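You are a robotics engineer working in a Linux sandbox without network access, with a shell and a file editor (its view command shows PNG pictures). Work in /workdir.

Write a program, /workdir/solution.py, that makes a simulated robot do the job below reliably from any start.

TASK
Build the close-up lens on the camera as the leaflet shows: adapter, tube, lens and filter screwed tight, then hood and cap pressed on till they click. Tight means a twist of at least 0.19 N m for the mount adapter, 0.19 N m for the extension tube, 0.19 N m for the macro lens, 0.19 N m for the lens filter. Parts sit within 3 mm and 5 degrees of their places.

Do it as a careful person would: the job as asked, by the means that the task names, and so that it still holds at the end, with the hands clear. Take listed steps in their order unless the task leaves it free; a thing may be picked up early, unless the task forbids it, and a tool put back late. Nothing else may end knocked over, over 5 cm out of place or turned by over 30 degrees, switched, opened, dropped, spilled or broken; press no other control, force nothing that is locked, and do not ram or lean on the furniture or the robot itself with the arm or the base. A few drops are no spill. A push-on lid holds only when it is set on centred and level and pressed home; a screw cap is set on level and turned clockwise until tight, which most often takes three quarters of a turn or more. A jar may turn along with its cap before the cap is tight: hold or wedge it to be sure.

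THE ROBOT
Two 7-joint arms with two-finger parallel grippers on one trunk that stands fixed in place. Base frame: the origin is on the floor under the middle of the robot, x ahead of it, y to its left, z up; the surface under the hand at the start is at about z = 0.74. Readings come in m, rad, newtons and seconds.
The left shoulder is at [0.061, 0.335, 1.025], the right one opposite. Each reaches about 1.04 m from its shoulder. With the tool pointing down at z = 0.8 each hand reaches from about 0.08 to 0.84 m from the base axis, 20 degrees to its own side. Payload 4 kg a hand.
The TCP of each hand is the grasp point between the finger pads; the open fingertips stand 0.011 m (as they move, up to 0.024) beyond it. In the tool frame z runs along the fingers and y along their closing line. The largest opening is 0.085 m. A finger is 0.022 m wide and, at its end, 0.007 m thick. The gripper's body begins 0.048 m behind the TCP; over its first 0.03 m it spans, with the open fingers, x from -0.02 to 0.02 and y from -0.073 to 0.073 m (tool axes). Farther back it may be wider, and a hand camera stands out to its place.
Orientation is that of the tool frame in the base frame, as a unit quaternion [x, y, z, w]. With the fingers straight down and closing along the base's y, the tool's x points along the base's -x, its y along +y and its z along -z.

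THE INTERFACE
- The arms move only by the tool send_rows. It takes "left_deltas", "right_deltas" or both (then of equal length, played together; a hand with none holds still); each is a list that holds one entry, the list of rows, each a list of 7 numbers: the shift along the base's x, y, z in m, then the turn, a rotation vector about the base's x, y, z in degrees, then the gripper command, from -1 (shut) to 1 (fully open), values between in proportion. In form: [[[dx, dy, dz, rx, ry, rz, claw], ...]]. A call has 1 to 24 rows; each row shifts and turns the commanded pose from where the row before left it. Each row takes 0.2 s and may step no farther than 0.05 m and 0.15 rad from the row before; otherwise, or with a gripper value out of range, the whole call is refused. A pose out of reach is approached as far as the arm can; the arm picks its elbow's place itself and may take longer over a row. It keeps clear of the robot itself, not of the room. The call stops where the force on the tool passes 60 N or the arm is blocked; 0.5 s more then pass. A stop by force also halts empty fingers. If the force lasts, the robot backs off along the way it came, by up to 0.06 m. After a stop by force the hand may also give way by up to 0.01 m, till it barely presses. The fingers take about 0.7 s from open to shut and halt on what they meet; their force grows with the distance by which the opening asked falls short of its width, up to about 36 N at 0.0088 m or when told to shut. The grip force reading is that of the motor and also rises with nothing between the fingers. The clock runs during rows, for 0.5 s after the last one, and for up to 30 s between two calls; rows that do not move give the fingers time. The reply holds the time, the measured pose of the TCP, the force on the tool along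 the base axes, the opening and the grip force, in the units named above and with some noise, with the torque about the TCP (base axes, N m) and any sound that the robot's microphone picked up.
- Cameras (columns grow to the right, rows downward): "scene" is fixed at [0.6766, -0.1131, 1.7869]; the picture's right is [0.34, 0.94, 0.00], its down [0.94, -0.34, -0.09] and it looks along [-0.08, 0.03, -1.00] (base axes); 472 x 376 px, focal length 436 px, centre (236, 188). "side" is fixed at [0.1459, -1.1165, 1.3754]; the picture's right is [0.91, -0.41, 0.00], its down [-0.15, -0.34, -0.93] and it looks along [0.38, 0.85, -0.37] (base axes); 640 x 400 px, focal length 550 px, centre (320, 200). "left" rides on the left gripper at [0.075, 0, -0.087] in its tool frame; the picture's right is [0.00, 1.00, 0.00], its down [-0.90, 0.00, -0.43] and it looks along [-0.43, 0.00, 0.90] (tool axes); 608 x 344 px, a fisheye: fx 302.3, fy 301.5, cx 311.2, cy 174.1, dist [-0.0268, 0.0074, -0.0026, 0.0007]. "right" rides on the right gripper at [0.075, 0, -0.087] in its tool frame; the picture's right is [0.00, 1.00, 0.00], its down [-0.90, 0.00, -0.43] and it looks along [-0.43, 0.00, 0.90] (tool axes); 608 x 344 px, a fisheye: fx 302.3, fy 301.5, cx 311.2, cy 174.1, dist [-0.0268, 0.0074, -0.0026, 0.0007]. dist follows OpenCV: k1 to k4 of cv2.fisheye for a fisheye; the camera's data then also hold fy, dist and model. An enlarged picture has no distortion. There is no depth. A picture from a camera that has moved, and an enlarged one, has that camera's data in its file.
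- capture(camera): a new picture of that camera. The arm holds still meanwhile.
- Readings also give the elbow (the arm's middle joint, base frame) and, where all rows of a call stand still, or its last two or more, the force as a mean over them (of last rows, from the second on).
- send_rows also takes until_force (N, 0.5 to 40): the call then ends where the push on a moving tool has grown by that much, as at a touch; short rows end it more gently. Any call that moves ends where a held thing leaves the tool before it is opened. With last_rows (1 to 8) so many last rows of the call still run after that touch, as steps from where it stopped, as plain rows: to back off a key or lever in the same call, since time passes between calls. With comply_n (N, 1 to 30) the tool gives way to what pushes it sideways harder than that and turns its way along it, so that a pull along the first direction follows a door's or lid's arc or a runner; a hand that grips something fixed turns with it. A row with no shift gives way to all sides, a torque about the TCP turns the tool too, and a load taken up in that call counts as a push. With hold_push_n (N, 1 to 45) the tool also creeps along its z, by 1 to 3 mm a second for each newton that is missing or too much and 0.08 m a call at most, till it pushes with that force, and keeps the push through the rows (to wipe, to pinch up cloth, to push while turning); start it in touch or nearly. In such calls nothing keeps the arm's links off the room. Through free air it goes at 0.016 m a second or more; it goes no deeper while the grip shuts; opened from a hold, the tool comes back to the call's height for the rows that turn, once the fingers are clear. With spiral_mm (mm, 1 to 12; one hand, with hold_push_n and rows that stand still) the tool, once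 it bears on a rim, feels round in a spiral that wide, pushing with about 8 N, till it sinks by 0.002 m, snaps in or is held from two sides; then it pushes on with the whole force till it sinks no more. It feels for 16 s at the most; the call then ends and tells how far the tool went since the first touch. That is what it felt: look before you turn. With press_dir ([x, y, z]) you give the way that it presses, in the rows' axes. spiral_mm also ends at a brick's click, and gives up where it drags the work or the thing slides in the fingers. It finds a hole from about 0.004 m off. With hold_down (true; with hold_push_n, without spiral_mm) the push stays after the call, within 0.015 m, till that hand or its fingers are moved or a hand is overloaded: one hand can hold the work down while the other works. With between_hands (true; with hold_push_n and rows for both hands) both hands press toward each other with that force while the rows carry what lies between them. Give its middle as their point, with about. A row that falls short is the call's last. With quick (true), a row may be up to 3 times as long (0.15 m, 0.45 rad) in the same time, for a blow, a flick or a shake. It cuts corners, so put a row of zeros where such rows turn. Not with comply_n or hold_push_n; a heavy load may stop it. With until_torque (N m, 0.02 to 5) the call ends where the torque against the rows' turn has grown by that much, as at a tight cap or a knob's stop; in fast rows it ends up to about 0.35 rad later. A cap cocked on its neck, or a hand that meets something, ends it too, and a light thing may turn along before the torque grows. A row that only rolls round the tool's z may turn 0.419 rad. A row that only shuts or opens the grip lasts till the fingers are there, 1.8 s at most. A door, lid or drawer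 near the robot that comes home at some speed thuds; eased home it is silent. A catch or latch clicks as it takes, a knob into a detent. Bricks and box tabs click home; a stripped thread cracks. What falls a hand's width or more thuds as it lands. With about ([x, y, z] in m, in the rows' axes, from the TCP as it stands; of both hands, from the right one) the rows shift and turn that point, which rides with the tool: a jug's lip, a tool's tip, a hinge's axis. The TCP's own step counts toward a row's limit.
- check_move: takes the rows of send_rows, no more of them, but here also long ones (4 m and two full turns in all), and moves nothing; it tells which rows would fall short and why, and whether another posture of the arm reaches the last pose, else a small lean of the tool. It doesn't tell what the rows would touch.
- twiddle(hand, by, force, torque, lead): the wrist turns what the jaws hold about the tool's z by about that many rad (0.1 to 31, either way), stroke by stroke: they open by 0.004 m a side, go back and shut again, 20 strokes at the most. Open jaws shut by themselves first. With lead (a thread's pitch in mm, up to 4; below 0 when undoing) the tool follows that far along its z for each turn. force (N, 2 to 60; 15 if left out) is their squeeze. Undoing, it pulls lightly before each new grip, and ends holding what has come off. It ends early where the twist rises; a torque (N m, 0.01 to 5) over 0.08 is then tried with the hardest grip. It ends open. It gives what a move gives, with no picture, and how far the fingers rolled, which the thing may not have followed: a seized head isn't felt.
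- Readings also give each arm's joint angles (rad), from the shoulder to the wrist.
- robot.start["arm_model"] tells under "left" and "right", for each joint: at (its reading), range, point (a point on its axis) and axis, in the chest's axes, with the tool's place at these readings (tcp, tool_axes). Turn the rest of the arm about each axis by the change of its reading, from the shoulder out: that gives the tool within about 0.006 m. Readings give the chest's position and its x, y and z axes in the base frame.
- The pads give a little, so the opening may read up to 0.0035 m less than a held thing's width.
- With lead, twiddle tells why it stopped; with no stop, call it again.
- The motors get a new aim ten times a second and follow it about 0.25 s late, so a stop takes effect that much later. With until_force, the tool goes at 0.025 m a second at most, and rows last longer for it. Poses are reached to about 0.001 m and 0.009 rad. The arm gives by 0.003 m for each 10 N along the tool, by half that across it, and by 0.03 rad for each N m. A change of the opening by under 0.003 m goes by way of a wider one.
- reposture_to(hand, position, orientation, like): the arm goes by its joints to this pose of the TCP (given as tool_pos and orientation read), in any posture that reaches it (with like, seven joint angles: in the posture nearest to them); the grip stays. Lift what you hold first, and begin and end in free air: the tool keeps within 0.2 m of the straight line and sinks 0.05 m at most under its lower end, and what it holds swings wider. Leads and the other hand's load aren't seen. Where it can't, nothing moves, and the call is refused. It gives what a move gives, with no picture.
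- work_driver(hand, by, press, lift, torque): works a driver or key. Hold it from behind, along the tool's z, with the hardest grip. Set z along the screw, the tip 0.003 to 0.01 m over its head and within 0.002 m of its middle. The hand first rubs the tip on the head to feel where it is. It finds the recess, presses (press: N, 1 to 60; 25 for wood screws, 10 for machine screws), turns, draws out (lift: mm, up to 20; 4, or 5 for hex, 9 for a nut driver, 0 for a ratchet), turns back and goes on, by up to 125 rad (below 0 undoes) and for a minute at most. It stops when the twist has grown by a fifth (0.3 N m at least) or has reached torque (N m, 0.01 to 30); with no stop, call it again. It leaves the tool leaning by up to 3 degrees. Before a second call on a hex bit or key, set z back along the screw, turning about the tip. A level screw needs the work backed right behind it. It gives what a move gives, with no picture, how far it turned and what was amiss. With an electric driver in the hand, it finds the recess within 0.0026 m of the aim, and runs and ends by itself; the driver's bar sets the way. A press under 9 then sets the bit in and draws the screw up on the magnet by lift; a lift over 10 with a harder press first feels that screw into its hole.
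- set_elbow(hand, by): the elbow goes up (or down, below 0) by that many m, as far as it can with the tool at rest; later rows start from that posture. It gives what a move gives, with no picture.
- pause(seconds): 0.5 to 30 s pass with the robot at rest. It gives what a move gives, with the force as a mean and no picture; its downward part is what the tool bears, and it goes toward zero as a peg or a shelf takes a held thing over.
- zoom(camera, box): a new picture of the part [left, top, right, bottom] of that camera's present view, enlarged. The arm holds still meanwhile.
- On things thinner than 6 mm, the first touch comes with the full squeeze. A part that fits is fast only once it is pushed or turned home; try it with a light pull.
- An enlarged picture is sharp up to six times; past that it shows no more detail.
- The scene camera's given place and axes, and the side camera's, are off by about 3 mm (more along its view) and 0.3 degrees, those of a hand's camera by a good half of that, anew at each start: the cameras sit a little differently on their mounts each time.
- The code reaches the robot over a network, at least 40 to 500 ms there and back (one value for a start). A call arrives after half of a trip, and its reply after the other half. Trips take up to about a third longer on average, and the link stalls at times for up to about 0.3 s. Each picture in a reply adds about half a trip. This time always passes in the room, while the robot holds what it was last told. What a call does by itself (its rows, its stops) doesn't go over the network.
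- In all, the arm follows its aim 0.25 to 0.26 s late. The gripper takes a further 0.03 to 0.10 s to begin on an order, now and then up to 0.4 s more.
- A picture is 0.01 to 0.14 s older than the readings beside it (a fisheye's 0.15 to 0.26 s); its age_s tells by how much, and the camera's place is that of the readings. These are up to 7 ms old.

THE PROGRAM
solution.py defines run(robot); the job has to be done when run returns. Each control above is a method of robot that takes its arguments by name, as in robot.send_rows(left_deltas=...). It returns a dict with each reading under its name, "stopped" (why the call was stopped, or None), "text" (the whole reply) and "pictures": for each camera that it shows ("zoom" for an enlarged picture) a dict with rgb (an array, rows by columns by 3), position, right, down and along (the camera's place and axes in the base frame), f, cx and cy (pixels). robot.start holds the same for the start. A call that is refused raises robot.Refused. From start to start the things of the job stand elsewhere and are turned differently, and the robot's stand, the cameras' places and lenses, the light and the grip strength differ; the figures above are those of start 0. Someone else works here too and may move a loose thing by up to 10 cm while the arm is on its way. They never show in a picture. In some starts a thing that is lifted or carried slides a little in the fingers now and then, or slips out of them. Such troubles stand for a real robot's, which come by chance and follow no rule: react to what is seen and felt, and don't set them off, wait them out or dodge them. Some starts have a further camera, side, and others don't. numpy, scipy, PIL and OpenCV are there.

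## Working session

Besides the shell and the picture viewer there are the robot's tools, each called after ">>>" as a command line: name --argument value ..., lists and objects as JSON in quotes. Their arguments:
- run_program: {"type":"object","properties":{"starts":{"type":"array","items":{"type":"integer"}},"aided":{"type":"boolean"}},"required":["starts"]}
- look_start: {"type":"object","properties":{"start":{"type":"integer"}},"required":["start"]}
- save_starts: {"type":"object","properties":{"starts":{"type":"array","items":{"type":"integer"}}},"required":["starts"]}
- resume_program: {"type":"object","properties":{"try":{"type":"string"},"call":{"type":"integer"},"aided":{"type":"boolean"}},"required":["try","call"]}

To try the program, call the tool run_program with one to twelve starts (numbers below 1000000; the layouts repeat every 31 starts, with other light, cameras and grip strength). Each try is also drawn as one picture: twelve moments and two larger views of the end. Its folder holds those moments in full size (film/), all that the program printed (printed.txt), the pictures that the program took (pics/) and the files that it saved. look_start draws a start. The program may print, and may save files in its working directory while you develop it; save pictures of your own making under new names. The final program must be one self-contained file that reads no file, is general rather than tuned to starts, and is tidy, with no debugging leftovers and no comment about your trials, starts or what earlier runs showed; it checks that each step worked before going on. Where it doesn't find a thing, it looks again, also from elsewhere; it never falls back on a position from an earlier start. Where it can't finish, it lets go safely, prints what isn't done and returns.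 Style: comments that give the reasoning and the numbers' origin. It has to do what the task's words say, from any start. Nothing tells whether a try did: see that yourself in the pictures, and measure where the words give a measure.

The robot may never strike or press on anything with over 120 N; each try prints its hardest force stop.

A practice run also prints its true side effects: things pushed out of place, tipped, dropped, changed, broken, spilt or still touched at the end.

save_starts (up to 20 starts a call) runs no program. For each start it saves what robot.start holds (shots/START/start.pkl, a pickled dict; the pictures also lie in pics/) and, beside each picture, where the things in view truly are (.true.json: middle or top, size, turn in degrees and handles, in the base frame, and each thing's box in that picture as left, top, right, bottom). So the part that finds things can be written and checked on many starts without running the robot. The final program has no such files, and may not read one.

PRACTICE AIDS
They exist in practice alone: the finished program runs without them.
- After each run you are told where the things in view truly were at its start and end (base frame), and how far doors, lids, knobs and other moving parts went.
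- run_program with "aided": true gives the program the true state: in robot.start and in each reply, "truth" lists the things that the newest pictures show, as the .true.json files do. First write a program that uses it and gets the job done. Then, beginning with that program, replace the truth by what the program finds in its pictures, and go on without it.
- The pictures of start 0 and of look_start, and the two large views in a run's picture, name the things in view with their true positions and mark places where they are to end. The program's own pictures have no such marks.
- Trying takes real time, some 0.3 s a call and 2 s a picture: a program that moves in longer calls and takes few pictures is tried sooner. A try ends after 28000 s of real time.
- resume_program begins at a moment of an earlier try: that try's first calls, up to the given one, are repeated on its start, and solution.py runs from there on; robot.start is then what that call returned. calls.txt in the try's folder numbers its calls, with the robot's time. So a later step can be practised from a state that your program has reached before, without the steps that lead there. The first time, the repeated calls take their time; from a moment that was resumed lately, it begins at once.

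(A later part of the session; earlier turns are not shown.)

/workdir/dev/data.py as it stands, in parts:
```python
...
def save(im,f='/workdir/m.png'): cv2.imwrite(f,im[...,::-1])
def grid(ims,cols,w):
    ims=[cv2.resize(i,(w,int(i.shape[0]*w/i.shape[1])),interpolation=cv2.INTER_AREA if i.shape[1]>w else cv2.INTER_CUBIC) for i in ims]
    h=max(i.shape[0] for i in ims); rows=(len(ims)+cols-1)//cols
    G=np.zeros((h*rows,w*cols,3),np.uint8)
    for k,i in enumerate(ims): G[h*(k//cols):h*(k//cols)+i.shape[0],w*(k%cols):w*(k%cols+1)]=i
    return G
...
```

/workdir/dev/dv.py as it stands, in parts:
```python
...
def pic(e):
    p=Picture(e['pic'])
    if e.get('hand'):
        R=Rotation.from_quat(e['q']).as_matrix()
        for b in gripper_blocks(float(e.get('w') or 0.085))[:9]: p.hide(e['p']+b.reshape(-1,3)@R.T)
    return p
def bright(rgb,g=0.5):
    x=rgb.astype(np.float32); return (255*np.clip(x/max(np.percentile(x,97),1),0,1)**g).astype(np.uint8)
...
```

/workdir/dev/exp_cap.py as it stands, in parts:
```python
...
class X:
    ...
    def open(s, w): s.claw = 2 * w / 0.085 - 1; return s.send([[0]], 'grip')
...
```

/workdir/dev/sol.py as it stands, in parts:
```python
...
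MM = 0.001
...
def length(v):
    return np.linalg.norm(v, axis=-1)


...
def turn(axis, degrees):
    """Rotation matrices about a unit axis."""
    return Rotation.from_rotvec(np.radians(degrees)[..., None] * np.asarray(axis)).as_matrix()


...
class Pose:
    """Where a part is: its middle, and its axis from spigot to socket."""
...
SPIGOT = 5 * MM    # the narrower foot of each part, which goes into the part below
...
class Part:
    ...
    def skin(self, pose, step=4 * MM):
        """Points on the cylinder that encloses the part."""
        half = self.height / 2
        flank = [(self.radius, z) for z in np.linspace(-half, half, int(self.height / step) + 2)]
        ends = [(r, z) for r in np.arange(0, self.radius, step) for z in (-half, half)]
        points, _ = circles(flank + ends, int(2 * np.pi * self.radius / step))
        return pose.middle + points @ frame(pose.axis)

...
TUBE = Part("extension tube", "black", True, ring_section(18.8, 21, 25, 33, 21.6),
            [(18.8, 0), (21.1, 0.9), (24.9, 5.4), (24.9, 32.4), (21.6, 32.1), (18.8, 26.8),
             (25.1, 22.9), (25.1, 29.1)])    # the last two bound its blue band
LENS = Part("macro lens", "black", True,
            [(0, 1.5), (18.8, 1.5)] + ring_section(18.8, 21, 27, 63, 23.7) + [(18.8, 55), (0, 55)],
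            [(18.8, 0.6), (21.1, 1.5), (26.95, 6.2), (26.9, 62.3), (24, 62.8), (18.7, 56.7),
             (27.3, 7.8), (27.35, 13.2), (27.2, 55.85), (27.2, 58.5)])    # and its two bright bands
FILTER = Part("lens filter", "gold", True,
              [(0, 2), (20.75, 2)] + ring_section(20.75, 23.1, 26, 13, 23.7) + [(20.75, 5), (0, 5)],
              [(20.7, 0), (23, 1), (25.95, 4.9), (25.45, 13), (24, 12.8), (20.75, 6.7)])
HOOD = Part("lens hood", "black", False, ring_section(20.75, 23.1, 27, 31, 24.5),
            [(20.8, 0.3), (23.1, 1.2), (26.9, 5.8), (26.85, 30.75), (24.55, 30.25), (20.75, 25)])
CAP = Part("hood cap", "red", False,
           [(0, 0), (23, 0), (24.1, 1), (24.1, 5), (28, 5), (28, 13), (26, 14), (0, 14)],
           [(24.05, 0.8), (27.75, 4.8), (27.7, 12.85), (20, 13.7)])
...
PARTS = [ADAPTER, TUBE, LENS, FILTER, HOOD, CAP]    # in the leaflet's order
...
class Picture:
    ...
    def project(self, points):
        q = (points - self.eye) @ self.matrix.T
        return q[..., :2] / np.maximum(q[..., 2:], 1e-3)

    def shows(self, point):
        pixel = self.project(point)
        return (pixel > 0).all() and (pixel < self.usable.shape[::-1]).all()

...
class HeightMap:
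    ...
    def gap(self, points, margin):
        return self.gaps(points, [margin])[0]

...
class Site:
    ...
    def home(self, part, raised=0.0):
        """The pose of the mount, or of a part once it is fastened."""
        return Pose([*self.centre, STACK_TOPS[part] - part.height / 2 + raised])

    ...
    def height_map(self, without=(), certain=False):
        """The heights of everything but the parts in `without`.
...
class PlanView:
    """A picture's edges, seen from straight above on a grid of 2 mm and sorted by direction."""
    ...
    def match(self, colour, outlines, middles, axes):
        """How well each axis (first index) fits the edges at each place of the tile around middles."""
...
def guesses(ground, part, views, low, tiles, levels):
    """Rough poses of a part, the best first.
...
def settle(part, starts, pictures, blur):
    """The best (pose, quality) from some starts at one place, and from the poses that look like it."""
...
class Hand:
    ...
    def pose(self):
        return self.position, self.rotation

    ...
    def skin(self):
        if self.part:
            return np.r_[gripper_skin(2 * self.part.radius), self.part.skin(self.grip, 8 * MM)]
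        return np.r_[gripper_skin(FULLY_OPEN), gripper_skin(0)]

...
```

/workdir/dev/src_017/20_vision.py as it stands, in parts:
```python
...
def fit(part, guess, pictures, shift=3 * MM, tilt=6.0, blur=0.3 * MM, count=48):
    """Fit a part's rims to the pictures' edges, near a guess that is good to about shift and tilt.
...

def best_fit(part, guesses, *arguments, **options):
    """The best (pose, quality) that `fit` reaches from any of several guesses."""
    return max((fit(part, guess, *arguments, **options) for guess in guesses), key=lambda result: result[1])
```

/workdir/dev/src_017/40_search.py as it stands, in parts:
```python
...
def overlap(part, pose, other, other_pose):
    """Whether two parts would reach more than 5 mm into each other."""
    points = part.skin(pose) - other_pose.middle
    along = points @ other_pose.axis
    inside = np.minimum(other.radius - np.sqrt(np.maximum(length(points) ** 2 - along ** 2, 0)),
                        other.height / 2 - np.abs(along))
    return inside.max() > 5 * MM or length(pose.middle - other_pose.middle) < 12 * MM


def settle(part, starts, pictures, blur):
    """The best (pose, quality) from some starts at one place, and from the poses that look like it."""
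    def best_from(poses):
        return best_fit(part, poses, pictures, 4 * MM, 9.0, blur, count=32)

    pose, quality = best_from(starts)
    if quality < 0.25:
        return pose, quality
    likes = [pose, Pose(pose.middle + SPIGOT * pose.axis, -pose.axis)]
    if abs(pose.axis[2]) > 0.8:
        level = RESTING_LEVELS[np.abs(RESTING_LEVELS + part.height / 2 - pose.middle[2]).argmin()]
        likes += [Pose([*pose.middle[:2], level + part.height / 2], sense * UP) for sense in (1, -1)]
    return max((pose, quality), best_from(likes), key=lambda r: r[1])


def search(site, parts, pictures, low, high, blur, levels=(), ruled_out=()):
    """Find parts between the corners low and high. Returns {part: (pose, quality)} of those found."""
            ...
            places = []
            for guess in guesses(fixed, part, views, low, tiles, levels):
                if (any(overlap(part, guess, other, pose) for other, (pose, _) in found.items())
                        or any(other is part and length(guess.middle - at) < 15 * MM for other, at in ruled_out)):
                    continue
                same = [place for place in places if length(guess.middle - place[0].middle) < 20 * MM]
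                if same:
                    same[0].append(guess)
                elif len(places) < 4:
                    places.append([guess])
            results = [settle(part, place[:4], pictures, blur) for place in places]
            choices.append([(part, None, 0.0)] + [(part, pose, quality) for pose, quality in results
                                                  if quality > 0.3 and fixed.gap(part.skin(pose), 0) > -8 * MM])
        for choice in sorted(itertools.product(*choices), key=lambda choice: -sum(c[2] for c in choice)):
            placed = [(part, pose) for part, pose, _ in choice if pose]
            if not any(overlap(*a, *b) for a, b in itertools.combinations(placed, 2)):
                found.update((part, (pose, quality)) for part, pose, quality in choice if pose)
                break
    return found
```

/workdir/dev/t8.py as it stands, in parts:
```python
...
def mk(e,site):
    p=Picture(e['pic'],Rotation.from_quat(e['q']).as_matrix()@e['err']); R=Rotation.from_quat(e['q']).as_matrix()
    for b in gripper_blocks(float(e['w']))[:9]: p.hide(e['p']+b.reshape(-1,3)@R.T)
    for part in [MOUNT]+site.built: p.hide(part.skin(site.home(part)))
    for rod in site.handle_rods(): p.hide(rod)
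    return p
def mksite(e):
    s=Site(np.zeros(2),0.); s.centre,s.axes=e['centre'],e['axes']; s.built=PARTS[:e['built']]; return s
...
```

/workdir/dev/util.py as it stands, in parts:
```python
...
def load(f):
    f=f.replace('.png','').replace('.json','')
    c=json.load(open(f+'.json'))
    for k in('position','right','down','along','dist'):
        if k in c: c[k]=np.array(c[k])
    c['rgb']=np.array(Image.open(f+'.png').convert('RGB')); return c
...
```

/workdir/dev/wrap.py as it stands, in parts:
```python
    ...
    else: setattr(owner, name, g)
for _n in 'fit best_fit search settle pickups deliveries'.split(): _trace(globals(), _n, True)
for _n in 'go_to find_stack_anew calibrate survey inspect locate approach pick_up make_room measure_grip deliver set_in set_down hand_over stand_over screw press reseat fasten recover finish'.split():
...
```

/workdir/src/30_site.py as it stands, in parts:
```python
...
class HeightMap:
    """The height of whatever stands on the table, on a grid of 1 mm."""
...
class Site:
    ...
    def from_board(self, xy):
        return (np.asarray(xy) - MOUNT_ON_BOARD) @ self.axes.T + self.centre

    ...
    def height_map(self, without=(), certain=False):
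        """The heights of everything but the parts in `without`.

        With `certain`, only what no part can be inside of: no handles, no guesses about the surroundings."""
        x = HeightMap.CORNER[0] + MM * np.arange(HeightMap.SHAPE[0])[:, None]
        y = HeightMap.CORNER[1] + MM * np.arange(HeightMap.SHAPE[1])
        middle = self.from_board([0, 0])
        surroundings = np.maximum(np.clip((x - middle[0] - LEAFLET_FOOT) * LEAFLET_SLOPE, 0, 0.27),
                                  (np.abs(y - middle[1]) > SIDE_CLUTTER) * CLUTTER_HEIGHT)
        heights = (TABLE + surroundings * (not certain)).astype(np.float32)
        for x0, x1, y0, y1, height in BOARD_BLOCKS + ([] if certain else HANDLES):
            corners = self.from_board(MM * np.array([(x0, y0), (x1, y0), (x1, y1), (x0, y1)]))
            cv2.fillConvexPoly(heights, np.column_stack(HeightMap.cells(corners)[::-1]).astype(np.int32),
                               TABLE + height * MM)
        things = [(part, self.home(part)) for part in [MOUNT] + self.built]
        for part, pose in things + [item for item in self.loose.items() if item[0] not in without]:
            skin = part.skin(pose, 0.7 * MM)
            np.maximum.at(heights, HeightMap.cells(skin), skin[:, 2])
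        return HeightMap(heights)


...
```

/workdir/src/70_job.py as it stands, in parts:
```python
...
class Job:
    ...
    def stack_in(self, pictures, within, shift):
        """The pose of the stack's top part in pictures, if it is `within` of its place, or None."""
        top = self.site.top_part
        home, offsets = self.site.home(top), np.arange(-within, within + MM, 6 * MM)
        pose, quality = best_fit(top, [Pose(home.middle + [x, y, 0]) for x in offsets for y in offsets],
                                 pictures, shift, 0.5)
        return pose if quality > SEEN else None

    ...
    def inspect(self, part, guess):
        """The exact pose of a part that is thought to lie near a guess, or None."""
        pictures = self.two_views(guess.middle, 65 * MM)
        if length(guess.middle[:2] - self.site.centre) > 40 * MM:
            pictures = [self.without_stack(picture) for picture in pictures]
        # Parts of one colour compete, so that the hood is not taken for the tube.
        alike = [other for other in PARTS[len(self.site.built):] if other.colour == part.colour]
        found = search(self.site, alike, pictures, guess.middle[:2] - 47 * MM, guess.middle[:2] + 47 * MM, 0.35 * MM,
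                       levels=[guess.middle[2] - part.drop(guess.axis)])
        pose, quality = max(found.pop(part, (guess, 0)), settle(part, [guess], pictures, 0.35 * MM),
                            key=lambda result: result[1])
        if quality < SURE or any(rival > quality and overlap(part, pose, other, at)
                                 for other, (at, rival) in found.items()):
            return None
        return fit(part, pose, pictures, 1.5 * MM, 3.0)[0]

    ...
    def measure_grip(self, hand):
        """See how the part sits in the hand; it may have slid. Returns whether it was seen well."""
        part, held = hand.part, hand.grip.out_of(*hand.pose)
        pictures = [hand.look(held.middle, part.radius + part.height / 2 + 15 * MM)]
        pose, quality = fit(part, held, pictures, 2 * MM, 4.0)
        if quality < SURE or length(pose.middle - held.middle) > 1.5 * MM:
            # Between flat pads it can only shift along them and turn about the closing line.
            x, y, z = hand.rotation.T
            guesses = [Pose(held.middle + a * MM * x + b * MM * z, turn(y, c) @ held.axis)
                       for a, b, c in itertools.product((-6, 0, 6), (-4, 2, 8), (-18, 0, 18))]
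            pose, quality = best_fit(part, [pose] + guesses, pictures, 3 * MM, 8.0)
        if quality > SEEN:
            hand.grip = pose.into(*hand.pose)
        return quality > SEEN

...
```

```bash
cd /workdir && python3 - <<'E'
def edit(p,pairs):
    s=open(p).read()
    for a,b in pairs:
        assert s.count(a)==1,(a,s.count(a)); s=s.replace(a,b)
    open(p,'w').write(s)
edit('src/30_site.py',[('''        With `certain`, only what no part can be inside of: no handles, no guesses about the surroundings."""''',
'''        With `certain`, only what no part can be inside of: no handles, no guesses about the surroundings,
        and 8 mm less at every step, since a part may lie right against it."""'''),
('''        return HeightMap(heights)
''','''        return HeightMap(cv2.erode(heights, np.ones((17, 17))) if certain else heights)
''')])
edit('src/40_search.py',[('''    points = part.skin(pose) - other_pose.middle
''','''    skin = part.skin(pose)
    points = np.r_[skin, (skin + pose.middle) / 2] - other_pose.middle
'''),('''    return inside.max() > 5 * MM or length(pose.middle - other_pose.middle) < 12 * MM''','''    return inside.max() > 5 * MM''')])
E
python3 build.py; cat > dev/t9.py <<'E'
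import sys,re; sys.path.insert(0,'/workdir/dev')
from t8 import *
from multiprocessing import Pool
def truth(n):
    T={}
    for f in glob.glob(f'/workdir/shots/{n%31}/pics/*.true.json'):
        T.update({x['name']:x for x in json.load(open(f))['things']})
    return T
def one(d):
    cv2.setNumThreads(1)
    n=int(d.split('start')[1]); L=open(d+'/log.txt').read()
    m=re.search(r'= search  \[adapter..6\] \[pic(\d+)..12\]',L)
    if not m: return d+' none'
    a=int(m.group(1)); D=pickle.load(open(d+'/data.pkl','rb'))['D'][a:a+12]
    for e in D: e['pic']['rgb']=cv2.imdecode(e['pic']['rgb'],1)
    site=mksite(D[0]); P=[mk(e,site) for e in D]; T=truth(n)
    low,high=site.from_board([0,0])+np.array([(-0.3,-0.42),(0.2,0.42)])
    F=search(site,PARTS,P,low,high,.5*MM); out=[]
    for p in PARTS:
        if p not in F: out.append(p.name[-6:]+' MISSING'); continue
        e=length(F[p][0].middle-T[p.name]['centre'])*1000 if p.name in T else -1
        out.append('%s %.0f %.2f%s'%(p.name[-4:],e,F[p][1],' BAD' if e>5 else ''))
    return d[-14:]+' '+' | '.join(out)
if __name__=='__main__':
    ds=[d for r in sys.argv[1:] for d in sorted(glob.glob(f'/workdir/runs/{r}_start*'))]
    with Pool(4) as p:
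        for r in p.imap(one,ds): print(r,flush=True)
E
nproc; OMP_NUM_THREADS=1 OPENBLAS_NUM_THREADS=1 timeout 570 python3 dev/t9.py 019 018 017
```

```text
2
s/019_start124 pter 2 0.55 | tube 1 0.76 | lens 2 0.71 | lter 1 0.70 | hood 2 0.59 |  cap 1 0.56
s/019_start127 pter 2 0.62 | tube 2 0.74 | lens 1 0.64 | lter 3 0.67 | hood 1 0.78 |  cap 1 0.78
s/019_start128 pter 1 0.59 | tube 1 0.69 | lens 1 0.76 | lter 0 0.73 | hood 1 0.71 |  cap 1 0.69
s/019_start132 pter 1 0.61 | tube 1 0.64 | lens 1 0.78 | lter 1 0.77 | hood 3 0.78 |  cap 1 0.67
s/019_start133 pter 1 0.61 | tube 1 0.65 | lens 5 0.62 | lter 1 0.65 | hood 2 0.71 |  cap 1 0.68
s/019_start137 pter 1 0.72 | tube 1 0.67 | lens 203 0.44 BAD | lter 1 0.75 | hood 1 0.77 |  cap 2 0.75
s/019_start141 pter 2 0.69 | tube 1 0.73 | lens 1 0.77 | lter 1 0.80 | hood 1 0.75 |  cap 2 0.68
s/019_start143 pter 2 0.61 | tube 331 0.38 BAD | lens 3 0.49 | lter 1 0.73 | hood 271 0.41 BAD |  cap 2 0.78
s/019_start146 pter 1 0.69 | tube 0 0.71 | lens 4 0.67 | lter 2 0.70 | hood 1 0.70 |  cap 3 0.82
s/019_start150 pter 2 0.73 | tube 1 0.76 | lens 2 0.63 | lter 1 0.67 | hood 1 0.68 |  cap 2 0.72
s/019_start153 pter 1 0.73 | tube 1 0.72 | lens 0 0.77 | lter 1 0.64 | hood 1 0.80 |  cap 1 0.77
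s/018_start125 pter 2 0.59 | tube 2 0.71 | lens 2 0.75 | lter 1 0.70 | hood 1 0.72 |  cap 1 0.70
s/018_start126 pter 3 0.68 | tube 2 0.74 | lens 1 0.83 | lter 2 0.66 | hood 4 0.82 |  cap 1 0.67
s/018_start140 pter 0 0.75 | tube 1 0.76 | lens 1 0.64 | lter 1 0.66 | hood 1 0.83 |  cap 1 0.72
s/018_start142 pter 1 0.57 | tube 1 0.72 | lens 1 0.72 | lter 1 0.66 | hood 1 0.70 |  cap 1 0.66
s/018_start144 pter 1 0.71 | tube 3 0.74 | lens 1 0.79 | lter 1 0.71 | hood 1 0.74 |  cap 1 0.73
s/018_start145 pter 1 0.77 | tube 2 0.62 | lens 1 0.78 | lter 1 0.71 | hood 1 0.74 |  cap 408 0.38 BAD
s/018_start147 pter 3 0.49 | tube 1 0.75 | lens 1 0.73 | lter 1 0.55 | hood 1 0.69 |  cap 1 0.54
s/018_start148 pter 2 0.64 | tube 2 0.57 | lens 5 0.76 BAD | lter 1 0.66 | hood 1 0.80 |  cap 2 0.68
s/018_start149 pter 1 0.52 | tube 1 0.73 | lens 3 0.71 | lter 1 0.70 | hood 1 0.74 |  cap 1 0.60
s/018_start151 pter 3 0.58 | tube 1 0.75 | lens 1 0.67 | lter 37 0.42 BAD | hood 1 0.65 |  cap 3 0.64
s/018_start152 pter 1 0.57 | tube 2 0.63 | lens 1 0.78 | lter 1 0.68 | hood 1 0.72 |  cap 2 0.64
ns/017_start10 pter 1 0.66 | tube 1 0.64 | lens 1 0.79 | lter 1 0.65 | hood 1 0.77 |  cap 1 0.74
ns/017_start11 pter 2 0.55 | tube 1 0.65 | lens 2 0.81 | lter 1 0.61 | hood 0 0.78 |  cap 2 0.68
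ns/017_start12 pter 1 0.66 | tube 1 0.77 | lens 3 0.79 | lter 1 0.77 | hood 1 0.76 |  cap 1 0.73
ns/017_start14 pter 1 0.71 | tube 1 0.78 | lens 1 0.79 | lter 2 0.69 | hood 0 0.72 |  cap 1 0.67
ns/017_start15 pter 1 0.63 | tube 1 0.73 | lens 2 0.79 | lter 2 0.75 | hood 3 0.80 |  cap 1 0.69
ns/017_start19 pter 1 0.71 | tube 2 0.58 | lens 1 0.55 | lter 1 0.81 | hood 2 0.81 |  cap 2 0.85
uns/017_start2 pter 1 0.58 | tube 2 0.63 | lens 2 0.82 | lter 1 0.62 | hood 3 0.63 |  cap 3 0.64
ns/017_start30 pter 1 0.59 | tube 1 0.76 | lens 1 0.79 | lter 0 0.70 | hood 1 0.66 |  cap 1 0.58
uns/017_start5 pter 1 0.58 | tube 1 0.76 | lens 1 0.80 | lter 1 0.73 | hood 2 0.76 |  cap 1 0.74
uns/017_start6 pter 1 0.62 | tube 1 0.73 | lens 1 0.76 | lter 1 0.74 | hood 2 0.77 |  cap 1 0.71
uns/017_start7 pter 1 0.76 | tube 2 0.76 | lens 1 0.80 | lter 1 0.68 | hood 2 0.74 |  cap 1 0.70
```

```bash
cd /workdir && cat > dev/t10.py <<'E'
import sys,re; sys.path.insert(0,'/workdir/dev')
from t9 import *
ims=[]
for d,part in [('019_start137',LENS),('019_start143',TUBE),('019_start143',HOOD),('018_start145',CAP),('018_start151',FILTER)]:
    d='/workdir/runs/'+d; n=int(d.split('start')[1]); L=open(d+'/log.txt').read()
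    a=int(re.search(r'= search  \[adapter..6\] \[pic(\d+)..12\]',L).group(1)); D=pickle.load(open(d+'/data.pkl','rb'))['D'][a:a+12]
    for e in D: e['pic']['rgb']=cv2.imdecode(e['pic']['rgb'],1)
    site=mksite(D[0]); P=[mk(e,site) for e in D]; T=truth(n)[part.name]; t=np.array(T['centre'])
    low,high=site.from_board([0,0])+np.array([(-0.3,-0.42),(0.2,0.42)])
    tiles=np.ceil((high-low)/(PlanView.TILE*PlanView.STEP)).astype(int)
    views=[PlanView(p,low,high) for p in P]; fixed=site.height_map(without=PARTS,certain=True)
    G=guesses(fixed,part,views,low,tiles,())
    print(d,part.name,T['centre'],T['tilt'],len(G)); near=[]
    for i,g in enumerate(G):
        if length(g.middle-t)<.02: near.append(g)
        if i<4 or (length(g.middle-t)<.02 and len(near)<6): print('  ',i,g,'NEAR' if length(g.middle-t)<.02 else '')
    if near: r=settle(part,near[:4],P,.5*MM); print('  settle',r,fixed.gap(part.skin(r[0]),0))
    print('  in run:',[l[:90] for l in L.split('\n') if re.match(r' *[\d.]+ {6,}%s \('%part.name.split()[-1],l)][:3])
    k=0
    for e,p in zip(D,P):
        if p.shows(t) and k<4:
            u=p.project(t); im=bright(e['pic']['rgb']*(0.6+0.4*p.usable[...,None])).copy(); cv2.circle(im,tuple(u.astype(int)),80,(0,255,0),1); ims.append(im); k+=1
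    ims+= [np.zeros((608,608,3),np.uint8)]*(4-k)
save(grid(ims,4,330))
E
python3 dev/t10.py
```

```text
/workdir/runs/019_start137 macro lens [0.772, 0.028, 0.776] 59 70
   0 (529.5 231.2 771.3 tilt 180.0 az 0) 
   1 (531.5 233.2 776.0 tilt 167.1 az 90) 
   2 (529.5 231.2 782.3 tilt 180.0 az 0) 
   3 (529.5 233.2 782.3 tilt 180.0 az 0) 
   10 (771.5 23.2 777.6 tilt 115.7 az -77) NEAR
   11 (767.5 27.2 776.8 tilt 51.4 az 0) NEAR
   14 (769.5 27.2 787.8 tilt 51.4 az 0) NEAR
   22 (777.5 41.2 784.1 tilt 102.9 az 79) NEAR
   24 (773.5 41.2 775.3 tilt 64.3 az -103) NEAR
  settle ((769.6 28.1 778.8 tilt 58.3 az -6), np.float64(0.642207428944838)) -0.0006696443661475815
  in run: ['  80.3          lens (586.7 -41.6 827.0 tilt 81.8 az 2) 0.44 ', ' 562.4          lens (770.9 29.0 776.0 tilt 59.2 az -6) 0.66 ', ' 589.2          lens (772.0 28.0 777.1 tilt 58.8 az -6) 0.59 ']
/workdir/runs/019_start143 extension tube [0.732, 0.089, 0.763] 26 61
   0 (731.5 91.1 763.2 tilt 25.7 az 0) NEAR
   1 (731.5 93.1 763.2 tilt 25.7 az 0) NEAR
   2 (733.5 91.1 761.0 tilt 167.1 az 180) NEAR
   3 (459.5 275.1 760.3 tilt 12.9 az 180) 
   5 (727.5 91.1 774.2 tilt 25.7 az 0) NEAR
   6 (729.5 91.1 772.0 tilt 167.1 az 180) NEAR
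  settle ((735.1 90.6 756.7 tilt 25.5 az 0), np.float64(0.5256214154950434)) -0.008938081584070834
  in run: ['  82.0          tube (459.4 275.9 757.6 tilt 11.7 az -167) 0.38 ', ' 392.1          tube (731.1 90.1 763.3 tilt 26.5 az -1) 0.52 ', ' 434.4          tube (733.0 89.6 763.4 tilt 25.5 az 0) 0.70 ']
/workdir/runs/019_start143 lens hood [0.46, 0.274, 0.761] 17 62
   0 (459.5 275.1 759.4 tilt 12.9 az 180) NEAR
   1 (463.5 275.1 760.8 tilt 167.1 az 0) NEAR
   2 (731.5 91.1 762.9 tilt 25.7 az 0) 
   3 (737.5 91.1 760.8 tilt 167.1 az 180) 
   5 (461.5 273.1 770.4 tilt 12.9 az 180) NEAR
   6 (459.5 275.1 766.2 tilt 180.0 az 0) NEAR
   39 (459.5 285.1 762.9 tilt 25.7 az -120) NEAR
  settle ((460.1 275.0 760.7 tilt 16.9 az -180), np.float64(0.6949929726539865)) -0.002018977154700785
  in run: ['  82.0          hood (593.1 45.3 822.0 tilt 93.2 az 90) 0.42 ', ' 124.6           hood (461.0 274.2 760.8 tilt 17.3 az -180) 0.83 ', ' 154.8           hood (600.0 81.8 817.8 tilt 10.4 az 26) 0.37 ']
/workdir/runs/018_start145 hood cap [0.467, 0.078, 0.754] 19 7
   0 (469.8 79.3 757.2 tilt 0.0 az 0) NEAR
   1 (463.8 79.3 751.9 tilt 167.1 az 0) NEAR
   2 (469.8 79.3 762.9 tilt 167.1 az -45) NEAR
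   3 (817.8 -148.7 767.5 tilt 77.1 az 169) 
  settle ((469.4 78.9 753.3 tilt 11.1 az -56), np.float64(0.4839969839229802)) -0.009873439655257332
  in run: ['  89.9          cap (808.8 -146.0 772.5 tilt 73.1 az -160) 0.35 ', ' 129.8           cap (808.9 -155.6 765.7 tilt 57.3 az 165) 0.35 ', '1062.5          cap (464.7 78.7 749.3 tilt 18.5 az -175) 0.60 ']
/workdir/runs/018_start151 lens filter [0.756, -0.011, 0.757] 0 10
   0 (756.7 -11.9 752.0 tilt 167.1 az 0) NEAR
   1 (752.7 -11.9 757.5 tilt 0.0 az 0) NEAR
   2 (754.7 -11.9 757.5 tilt 180.0 az 0) NEAR
   3 (758.7 -5.9 746.5 tilt 180.0 az 0) NEAR
   4 (752.7 -5.9 757.5 tilt 180.0 az 0) NEAR
  settle ((755.6 -10.6 751.6 tilt 162.8 az -0), np.float64(0.5897458564977225)) -0.013305076537675653
  in run: ['  88.1          filter (736.3 -8.3 788.1 tilt 8.9 az -7) 0.40 ', ' 128.0           filter (754.2 -10.9 758.3 tilt 0.2 az 22) 0.83 ', ' 402.2          filter (755.3 -10.4 755.4 tilt 3.8 az -177) 0.62 ']
```

View /workdir/m.png

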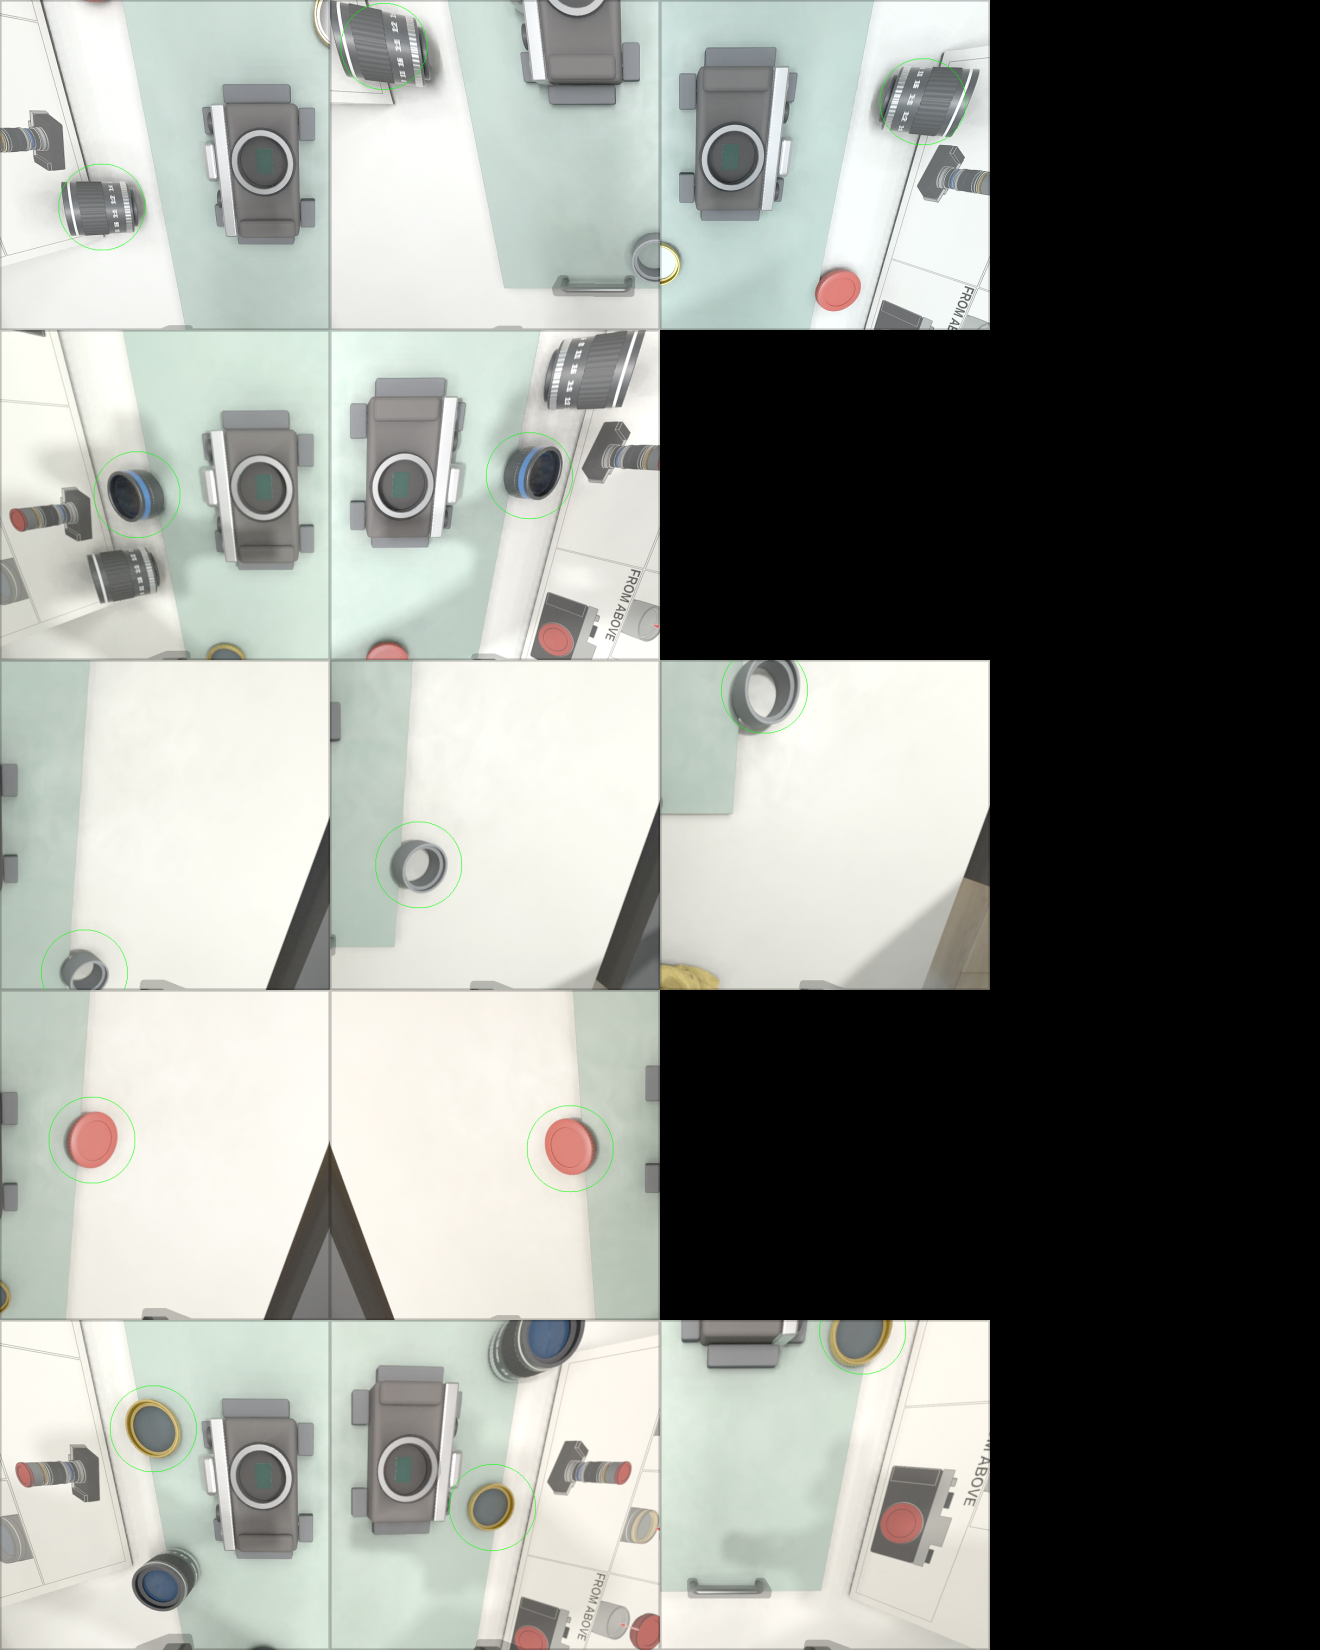

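```bash
cd /workdir && cat > dev/ed.py <<'E'
def edit(p,pairs):
    p='/workdir/src/'+p; s=open(p).read()
    for a,b in pairs:
        assert s.count(a)==1,(a,s.count(a)); s=s.replace(a,b)
    open(p,'w').write(s)
E
python3 - <<'E'
import sys; sys.path.insert(0,'dev')
from ed import edit
edit('40_search.py',[('''def settle(part, starts, pictures, blur):
    """The best (pose, quality) from some starts at one place, and from the poses that look like it."""
    def best_from(poses):
        return best_fit(part, poses, pictures, 4 * MM, 9.0, blur, count=32)

    pose, quality = best_from(starts)
''','''def settle(ground, part, trials, pictures, blur):
    """The best (pose, quality) from some trial poses at one place, and from the poses that look like it."""
    def judged(trial):
        pose, quality = fit(part, trial, pictures, 4 * MM, 9.0, blur, count=32)
        # Only a spigot's length may be sunk into what is below; each millimetre more costs quality.
        return pose, quality + 0.03 * min(ground.gap(part.skin(pose), 0) + SPIGOT, 0) / MM

    pose, quality = best_of(map(judged, trials))
'''),
('''    return max((pose, quality), best_from(likes), key=lambda r: r[1])''','''    return best_of([(pose, quality), *map(judged, likes)])'''),
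('''                elif len(places) < 4:''','''                elif len(places) < 7:'''),
('''            results = [settle(part, place[:4], pictures, blur) for place in places]
            choices.append([(part, None, 0.0)] + [(part, pose, quality) for pose, quality in results
                                                  if quality > 0.3 and fixed.gap(part.skin(pose), 0) > -8 * MM])''',
'''            results = [settle(fixed, part, place[:4], pictures, blur) for place in places]
            choices.append([(part, None, 0.0)] + [(part, *result) for result in results if result[1] > 0.3])''')])
edit('20_vision.py',[('''def best_fit(part, guesses, *arguments, **options):
    """The best (pose, quality) that `fit` reaches from any of several guesses."""
    return max((fit(part, guess, *arguments, **options) for guess in guesses), key=lambda result: result[1])''',
'''def best_of(fits):
    """The best of several pairs (pose, quality)."""
    return max(fits, key=lambda result: result[1])''')])
edit('70_job.py',[('''        pose, quality = best_fit(top, [Pose(home.middle + [x, y, 0]) for x in offsets for y in offsets],
                                 pictures, shift, 0.5)''','''        pose, quality = best_of(fit(top, Pose(home.middle + [x, y, 0]), pictures, shift, 0.5)
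                                for x in offsets for y in offsets)'''),
('''        pose, quality = max(found.pop(part, (guess, 0)), settle(part, [guess], pictures, 0.35 * MM),
                            key=lambda result: result[1])''','''        ground = self.site.height_map(without=PARTS, certain=True)
        pose, quality = best_of([found.pop(part, (guess, 0)), settle(ground, part, [guess], pictures, 0.35 * MM)])'''),
('''            guesses = [Pose(held.middle + a * MM * x + b * MM * z, turn(y, c) @ held.axis)
                       for a, b, c in itertools.product((-6, 0, 6), (-4, 2, 8), (-18, 0, 18))]
            pose, quality = best_fit(part, [pose] + guesses, pictures, 3 * MM, 8.0)''','''            trials = [Pose(held.middle + a * MM * x + b * MM * z, turn(y, c) @ held.axis)
                      for a, b, c in itertools.product((-6, 0, 6), (-4, 2, 8), (-18, 0, 18))]
            pose, quality = best_of(fit(part, trial, pictures, 3 * MM, 8.0) for trial in [pose] + trials)''')])
s=open('dev/wrap.py').read().replace("'fit best_fit search settle","'fit best_of search settle"); open('dev/wrap.py','w').write(s)
E
grep -n best_fit src/*; python3 build.py; sed -i 's/Pool(4)/Pool(2)/' dev/t9.py; time OMP_NUM_THREADS=1 OPENBLAS_NUM_THREADS=1 timeout 575 python3 dev/t9.py 019 018 017
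```

```text
s/019_start124 pter 2 0.55 | tube 1 0.76 | lens 2 0.71 | lter 1 0.70 | hood 2 0.59 |  cap 1 0.56
s/019_start127 pter 2 0.62 | tube 2 0.74 | lens 1 0.64 | lter 3 0.67 | hood 1 0.78 |  cap 1 0.78
s/019_start128 pter 1 0.59 | tube 1 0.69 | lens 1 0.76 | lter 1 0.71 | hood 1 0.71 |  cap 1 0.69
s/019_start132 pter 1 0.61 | tube 1 0.64 | lens 1 0.78 | lter 1 0.76 | hood 3 0.78 |  cap 1 0.67
s/019_start133 pter 1 0.61 | tube 1 0.65 | lens 5 0.62 | lter 1 0.66 | hood 2 0.71 |  cap 1 0.69
s/019_start137 pter 1 0.72 | tube 1 0.67 | lens 4 0.64 | lter 1 0.75 | hood 1 0.77 |  cap 2 0.75
s/019_start141 pter 2 0.69 | tube 1 0.73 | lens 1 0.77 | lter 1 0.79 | hood 1 0.75 |  cap 2 0.68
s/019_start143 pter 2 0.61 | tube 3 0.49 | lens 6 0.47 BAD | lter 1 0.73 | hood 1 0.69 |  cap 2 0.78
s/019_start146 pter 1 0.69 | tube 0 0.72 | lens 4 0.67 | lter 2 0.70 | hood 1 0.70 |  cap 3 0.82
s/019_start150 pter 2 0.73 | tube 1 0.76 | lens 2 0.63 | lter 1 0.67 | hood 1 0.68 |  cap 2 0.72
s/019_start153 pter 1 0.73 | tube 1 0.72 | lens 0 0.77 | lter 1 0.64 | hood 1 0.80 |  cap 1 0.77
s/018_start125 pter 2 0.59 | tube 2 0.71 | lens 2 0.75 | lter 1 0.69 | hood 1 0.72 |  cap 1 0.70
s/018_start126 pter 3 0.68 | tube 2 0.74 | lens 1 0.83 | lter 2 0.66 | hood 3 0.81 |  cap 1 0.67
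s/018_start140 pter 0 0.75 | tube 1 0.76 | lens 1 0.64 | lter 1 0.66 | hood 1 0.83 |  cap 1 0.72
s/018_start142 pter 1 0.57 | tube 1 0.72 | lens 1 0.72 | lter 1 0.65 | hood 1 0.70 |  cap 1 0.66
s/018_start144 pter 1 0.71 | tube 3 0.74 | lens 1 0.79 | lter 1 0.71 | hood 1 0.74 |  cap 1 0.73
s/018_start145 pter 1 0.77 | tube 2 0.62 | lens 1 0.78 | lter 1 0.71 | hood 1 0.74 |  cap 2 0.59
s/018_start147 pter 3 0.49 | tube 1 0.75 | lens 1 0.73 | lter 1 0.56 | hood 1 0.69 |  cap 1 0.54
s/018_start148 pter 2 0.64 | tube 2 0.57 | lens 5 0.76 BAD | lter 1 0.66 | hood 1 0.80 |  cap 2 0.68
s/018_start149 pter 1 0.52 | tube 1 0.73 | lens 3 0.72 | lter 1 0.70 | hood 1 0.74 |  cap 1 0.60
s/018_start151 pter 3 0.58 | tube 1 0.75 | lens 1 0.67 | lter 2 0.59 | hood 1 0.65 |  cap 3 0.64
s/018_start152 pter 1 0.57 | tube 2 0.63 | lens 1 0.78 | lter 1 0.69 | hood 1 0.72 |  cap 2 0.64
ns/017_start10 pter 1 0.66 | tube 1 0.64 | lens 1 0.79 | lter 1 0.65 | hood 1 0.77 |  cap 1 0.74
ns/017_start11 pter 2 0.55 | tube 1 0.65 | lens 2 0.81 | lter 1 0.61 | hood 0 0.78 |  cap 2 0.68
ns/017_start12 pter 1 0.66 | tube 1 0.77 | lens 3 0.79 | lter 1 0.77 | hood 1 0.76 |  cap 1 0.73
ns/017_start14 pter 1 0.71 | tube 1 0.78 | lens 1 0.79 | lter 2 0.69 | hood 0 0.72 |  cap 1 0.67
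ns/017_start15 pter 1 0.63 | tube 1 0.73 | lens 2 0.80 | lter 2 0.75 | hood 3 0.79 |  cap 1 0.70
ns/017_start19 pter 1 0.71 | tube 2 0.58 | lens 1 0.55 | lter 1 0.81 | hood 2 0.81 |  cap 2 0.85
uns/017_start2 pter 2 0.59 | tube 2 0.64 | lens 2 0.82 | lter 1 0.62 | hood 2 0.63 |  cap 3 0.64
ns/017_start30 pter 1 0.59 | tube 1 0.76 | lens 1 0.79 | lter 0 0.70 | hood 1 0.66 |  cap 1 0.57
uns/017_start5 pter 1 0.58 | tube 1 0.76 | lens 1 0.80 | lter 1 0.71 | hood 2 0.76 |  cap 1 0.74
uns/017_start6 pter 1 0.61 | tube 1 0.73 | lens 1 0.76 | lter 1 0.74 | hood 2 0.77 |  cap 1 0.71
uns/017_start7 pter 1 0.76 | tube 2 0.76 | lens 1 0.79 | lter 1 0.68 | hood 2 0.74 |  cap 1 0.70
real	9m12.778s
user	17m45.774s
sys	0m1.753s
```

```bash
cd /workdir && ls -la . src dev | head -100 && cat build.py && wc -l src/*
```

```text
.:
total 1680
drwxr-xr-x   8 agent agent    4096 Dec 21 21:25 .
drwxr-xr-x  22 root  root     4096 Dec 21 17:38 ..
-rw-r--r--   1 agent agent     297 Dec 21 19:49 build.py
drwxr-xr-x   4 agent agent    4096 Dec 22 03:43 dev
-rw-r--r--   1 agent agent 1576649 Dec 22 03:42 m.png
drwxr-xr-x   2 agent agent    4096 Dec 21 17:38 pics
drwxr-xr-x 108 agent agent    4096 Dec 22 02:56 runs
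drwxr-xr-x  36 agent agent    4096 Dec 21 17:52 shots
-rw-r--r--   1 agent agent     620 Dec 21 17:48 show_truth.py
-rw-r--r--   1 agent agent   91084 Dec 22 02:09 solution.py
drwxr-xr-x   2 agent agent    4096 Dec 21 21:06 src
drwxr-xr-x   3 agent agent    4096 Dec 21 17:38 start0

dev:
total 284
drwxr-xr-x 4 agent agent  4096 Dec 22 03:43 .
drwxr-xr-x 8 agent agent  4096 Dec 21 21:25 ..
-rw-r--r-- 1 agent agent  1297 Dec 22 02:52 audit.py
-rw-r--r-- 1 agent agent 20116 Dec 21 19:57 ba.pkl
-rw-r--r-- 1 agent agent  2568 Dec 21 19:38 ba.py
-rw-r--r-- 1 agent agent  3243 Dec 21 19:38 ba2.py
-rw-r--r-- 1 agent agent  2535 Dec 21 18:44 base0.py
-rw-r--r-- 1 agent agent  1078 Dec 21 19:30 data.py
-rw-r--r-- 1 agent agent  1578 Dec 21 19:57 dv.py
-rw-r--r-- 1 agent agent   170 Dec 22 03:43 ed.py
-rw-r--r-- 1 agent agent   427 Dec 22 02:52 ends.py
-rw-r--r-- 1 agent agent  1190 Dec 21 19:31 eng0.py
-rw-r--r-- 1 agent agent 10809 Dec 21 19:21 exp_011.py
-rw-r--r-- 1 agent agent 12025 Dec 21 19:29 exp_012.py
-rw-r--r-- 1 agent agent  1696 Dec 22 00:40 exp_cap.py
-rw-r--r-- 1 agent agent   822 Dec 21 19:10 layouts.py
-rw-r--r-- 1 agent agent   516 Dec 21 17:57 mont.py
-rw-r--r-- 1 agent agent 85289 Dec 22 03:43 sol.py
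drwxr-xr-x 2 agent agent  4096 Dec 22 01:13 src_015
drwxr-xr-x 2 agent agent  4096 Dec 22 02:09 src_017
-rw-r--r-- 1 agent agent   845 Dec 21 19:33 t1.py
-rw-r--r-- 1 agent agent  1630 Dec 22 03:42 t10.py
-rw-r--r-- 1 agent agent  1579 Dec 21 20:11 t2.py
-rw-r--r-- 1 agent agent  1847 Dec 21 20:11 t3.py
-rw-r--r-- 1 agent agent  1574 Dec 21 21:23 t4.py
-rw-r--r-- 1 agent agent  1162 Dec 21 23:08 t5.py
-rw-r--r-- 1 agent agent   825 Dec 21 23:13 t6.py
-rw-r--r-- 1 agent agent  1210 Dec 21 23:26 t7.py
-rw-r--r-- 1 agent agent  1315 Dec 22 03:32 t8.py
-rw-r--r-- 1 agent agent  1268 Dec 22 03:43 t9.py
-rw-r--r-- 1 agent agent   497 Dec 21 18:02 util.py
-rw-r--r-- 1 agent agent  9692 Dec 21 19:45 vis1.py
-rw-r--r-- 1 agent agent  5951 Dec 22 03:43 wrap.py
-rw-r--r-- 1 agent agent  5648 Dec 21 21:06 wrap1.py
-rw-r--r-- 1 agent agent  8328 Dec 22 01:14 wrap_diag.py
-rw-r--r-- 1 agent agent  7177 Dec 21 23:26 wrap_flip.py

src:
total 100
drwxr-xr-x 2 agent agent  4096 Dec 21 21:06 .
drwxr-xr-x 8 agent agent  4096 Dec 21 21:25 ..
-rw-r--r-- 1 agent agent  3040 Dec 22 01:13 00_head.py
-rw-r--r-- 1 agent agent  7265 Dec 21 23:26 10_parts.py
-rw-r--r-- 1 agent agent  7811 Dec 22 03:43 20_vision.py
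-rw-r--r-- 1 agent agent  7539 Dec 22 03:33 30_site.py
-rw-r--r-- 1 agent agent 11285 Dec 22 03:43 40_search.py
-rw-r--r-- 1 agent agent 12045 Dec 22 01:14 50_hand.py
-rw-r--r-- 1 agent agent  8756 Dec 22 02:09 60_plan.py
-rw-r--r-- 1 agent agent 27548 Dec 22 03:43 70_job.py
import glob,sys
src=''.join(open(f).read() for f in sorted(glob.glob('/workdir/src/*.py'))).rstrip()+'\n'
open('/workdir/dev/sol.py','w').write(src)
if len(sys.argv)>1:
    if sys.argv[1]!='final': src+=open('/workdir/dev/%s.py'%sys.argv[1]).read()
    open('/workdir/solution.py','w').write(src)
   93 src/00_head.py
  124 src/10_parts.py
  140 src/20_vision.py
  142 src/30_site.py
  190 src/40_search.py
  242 src/50_hand.py
  151 src/60_plan.py
  522 src/70_job.py
 1604 total
```

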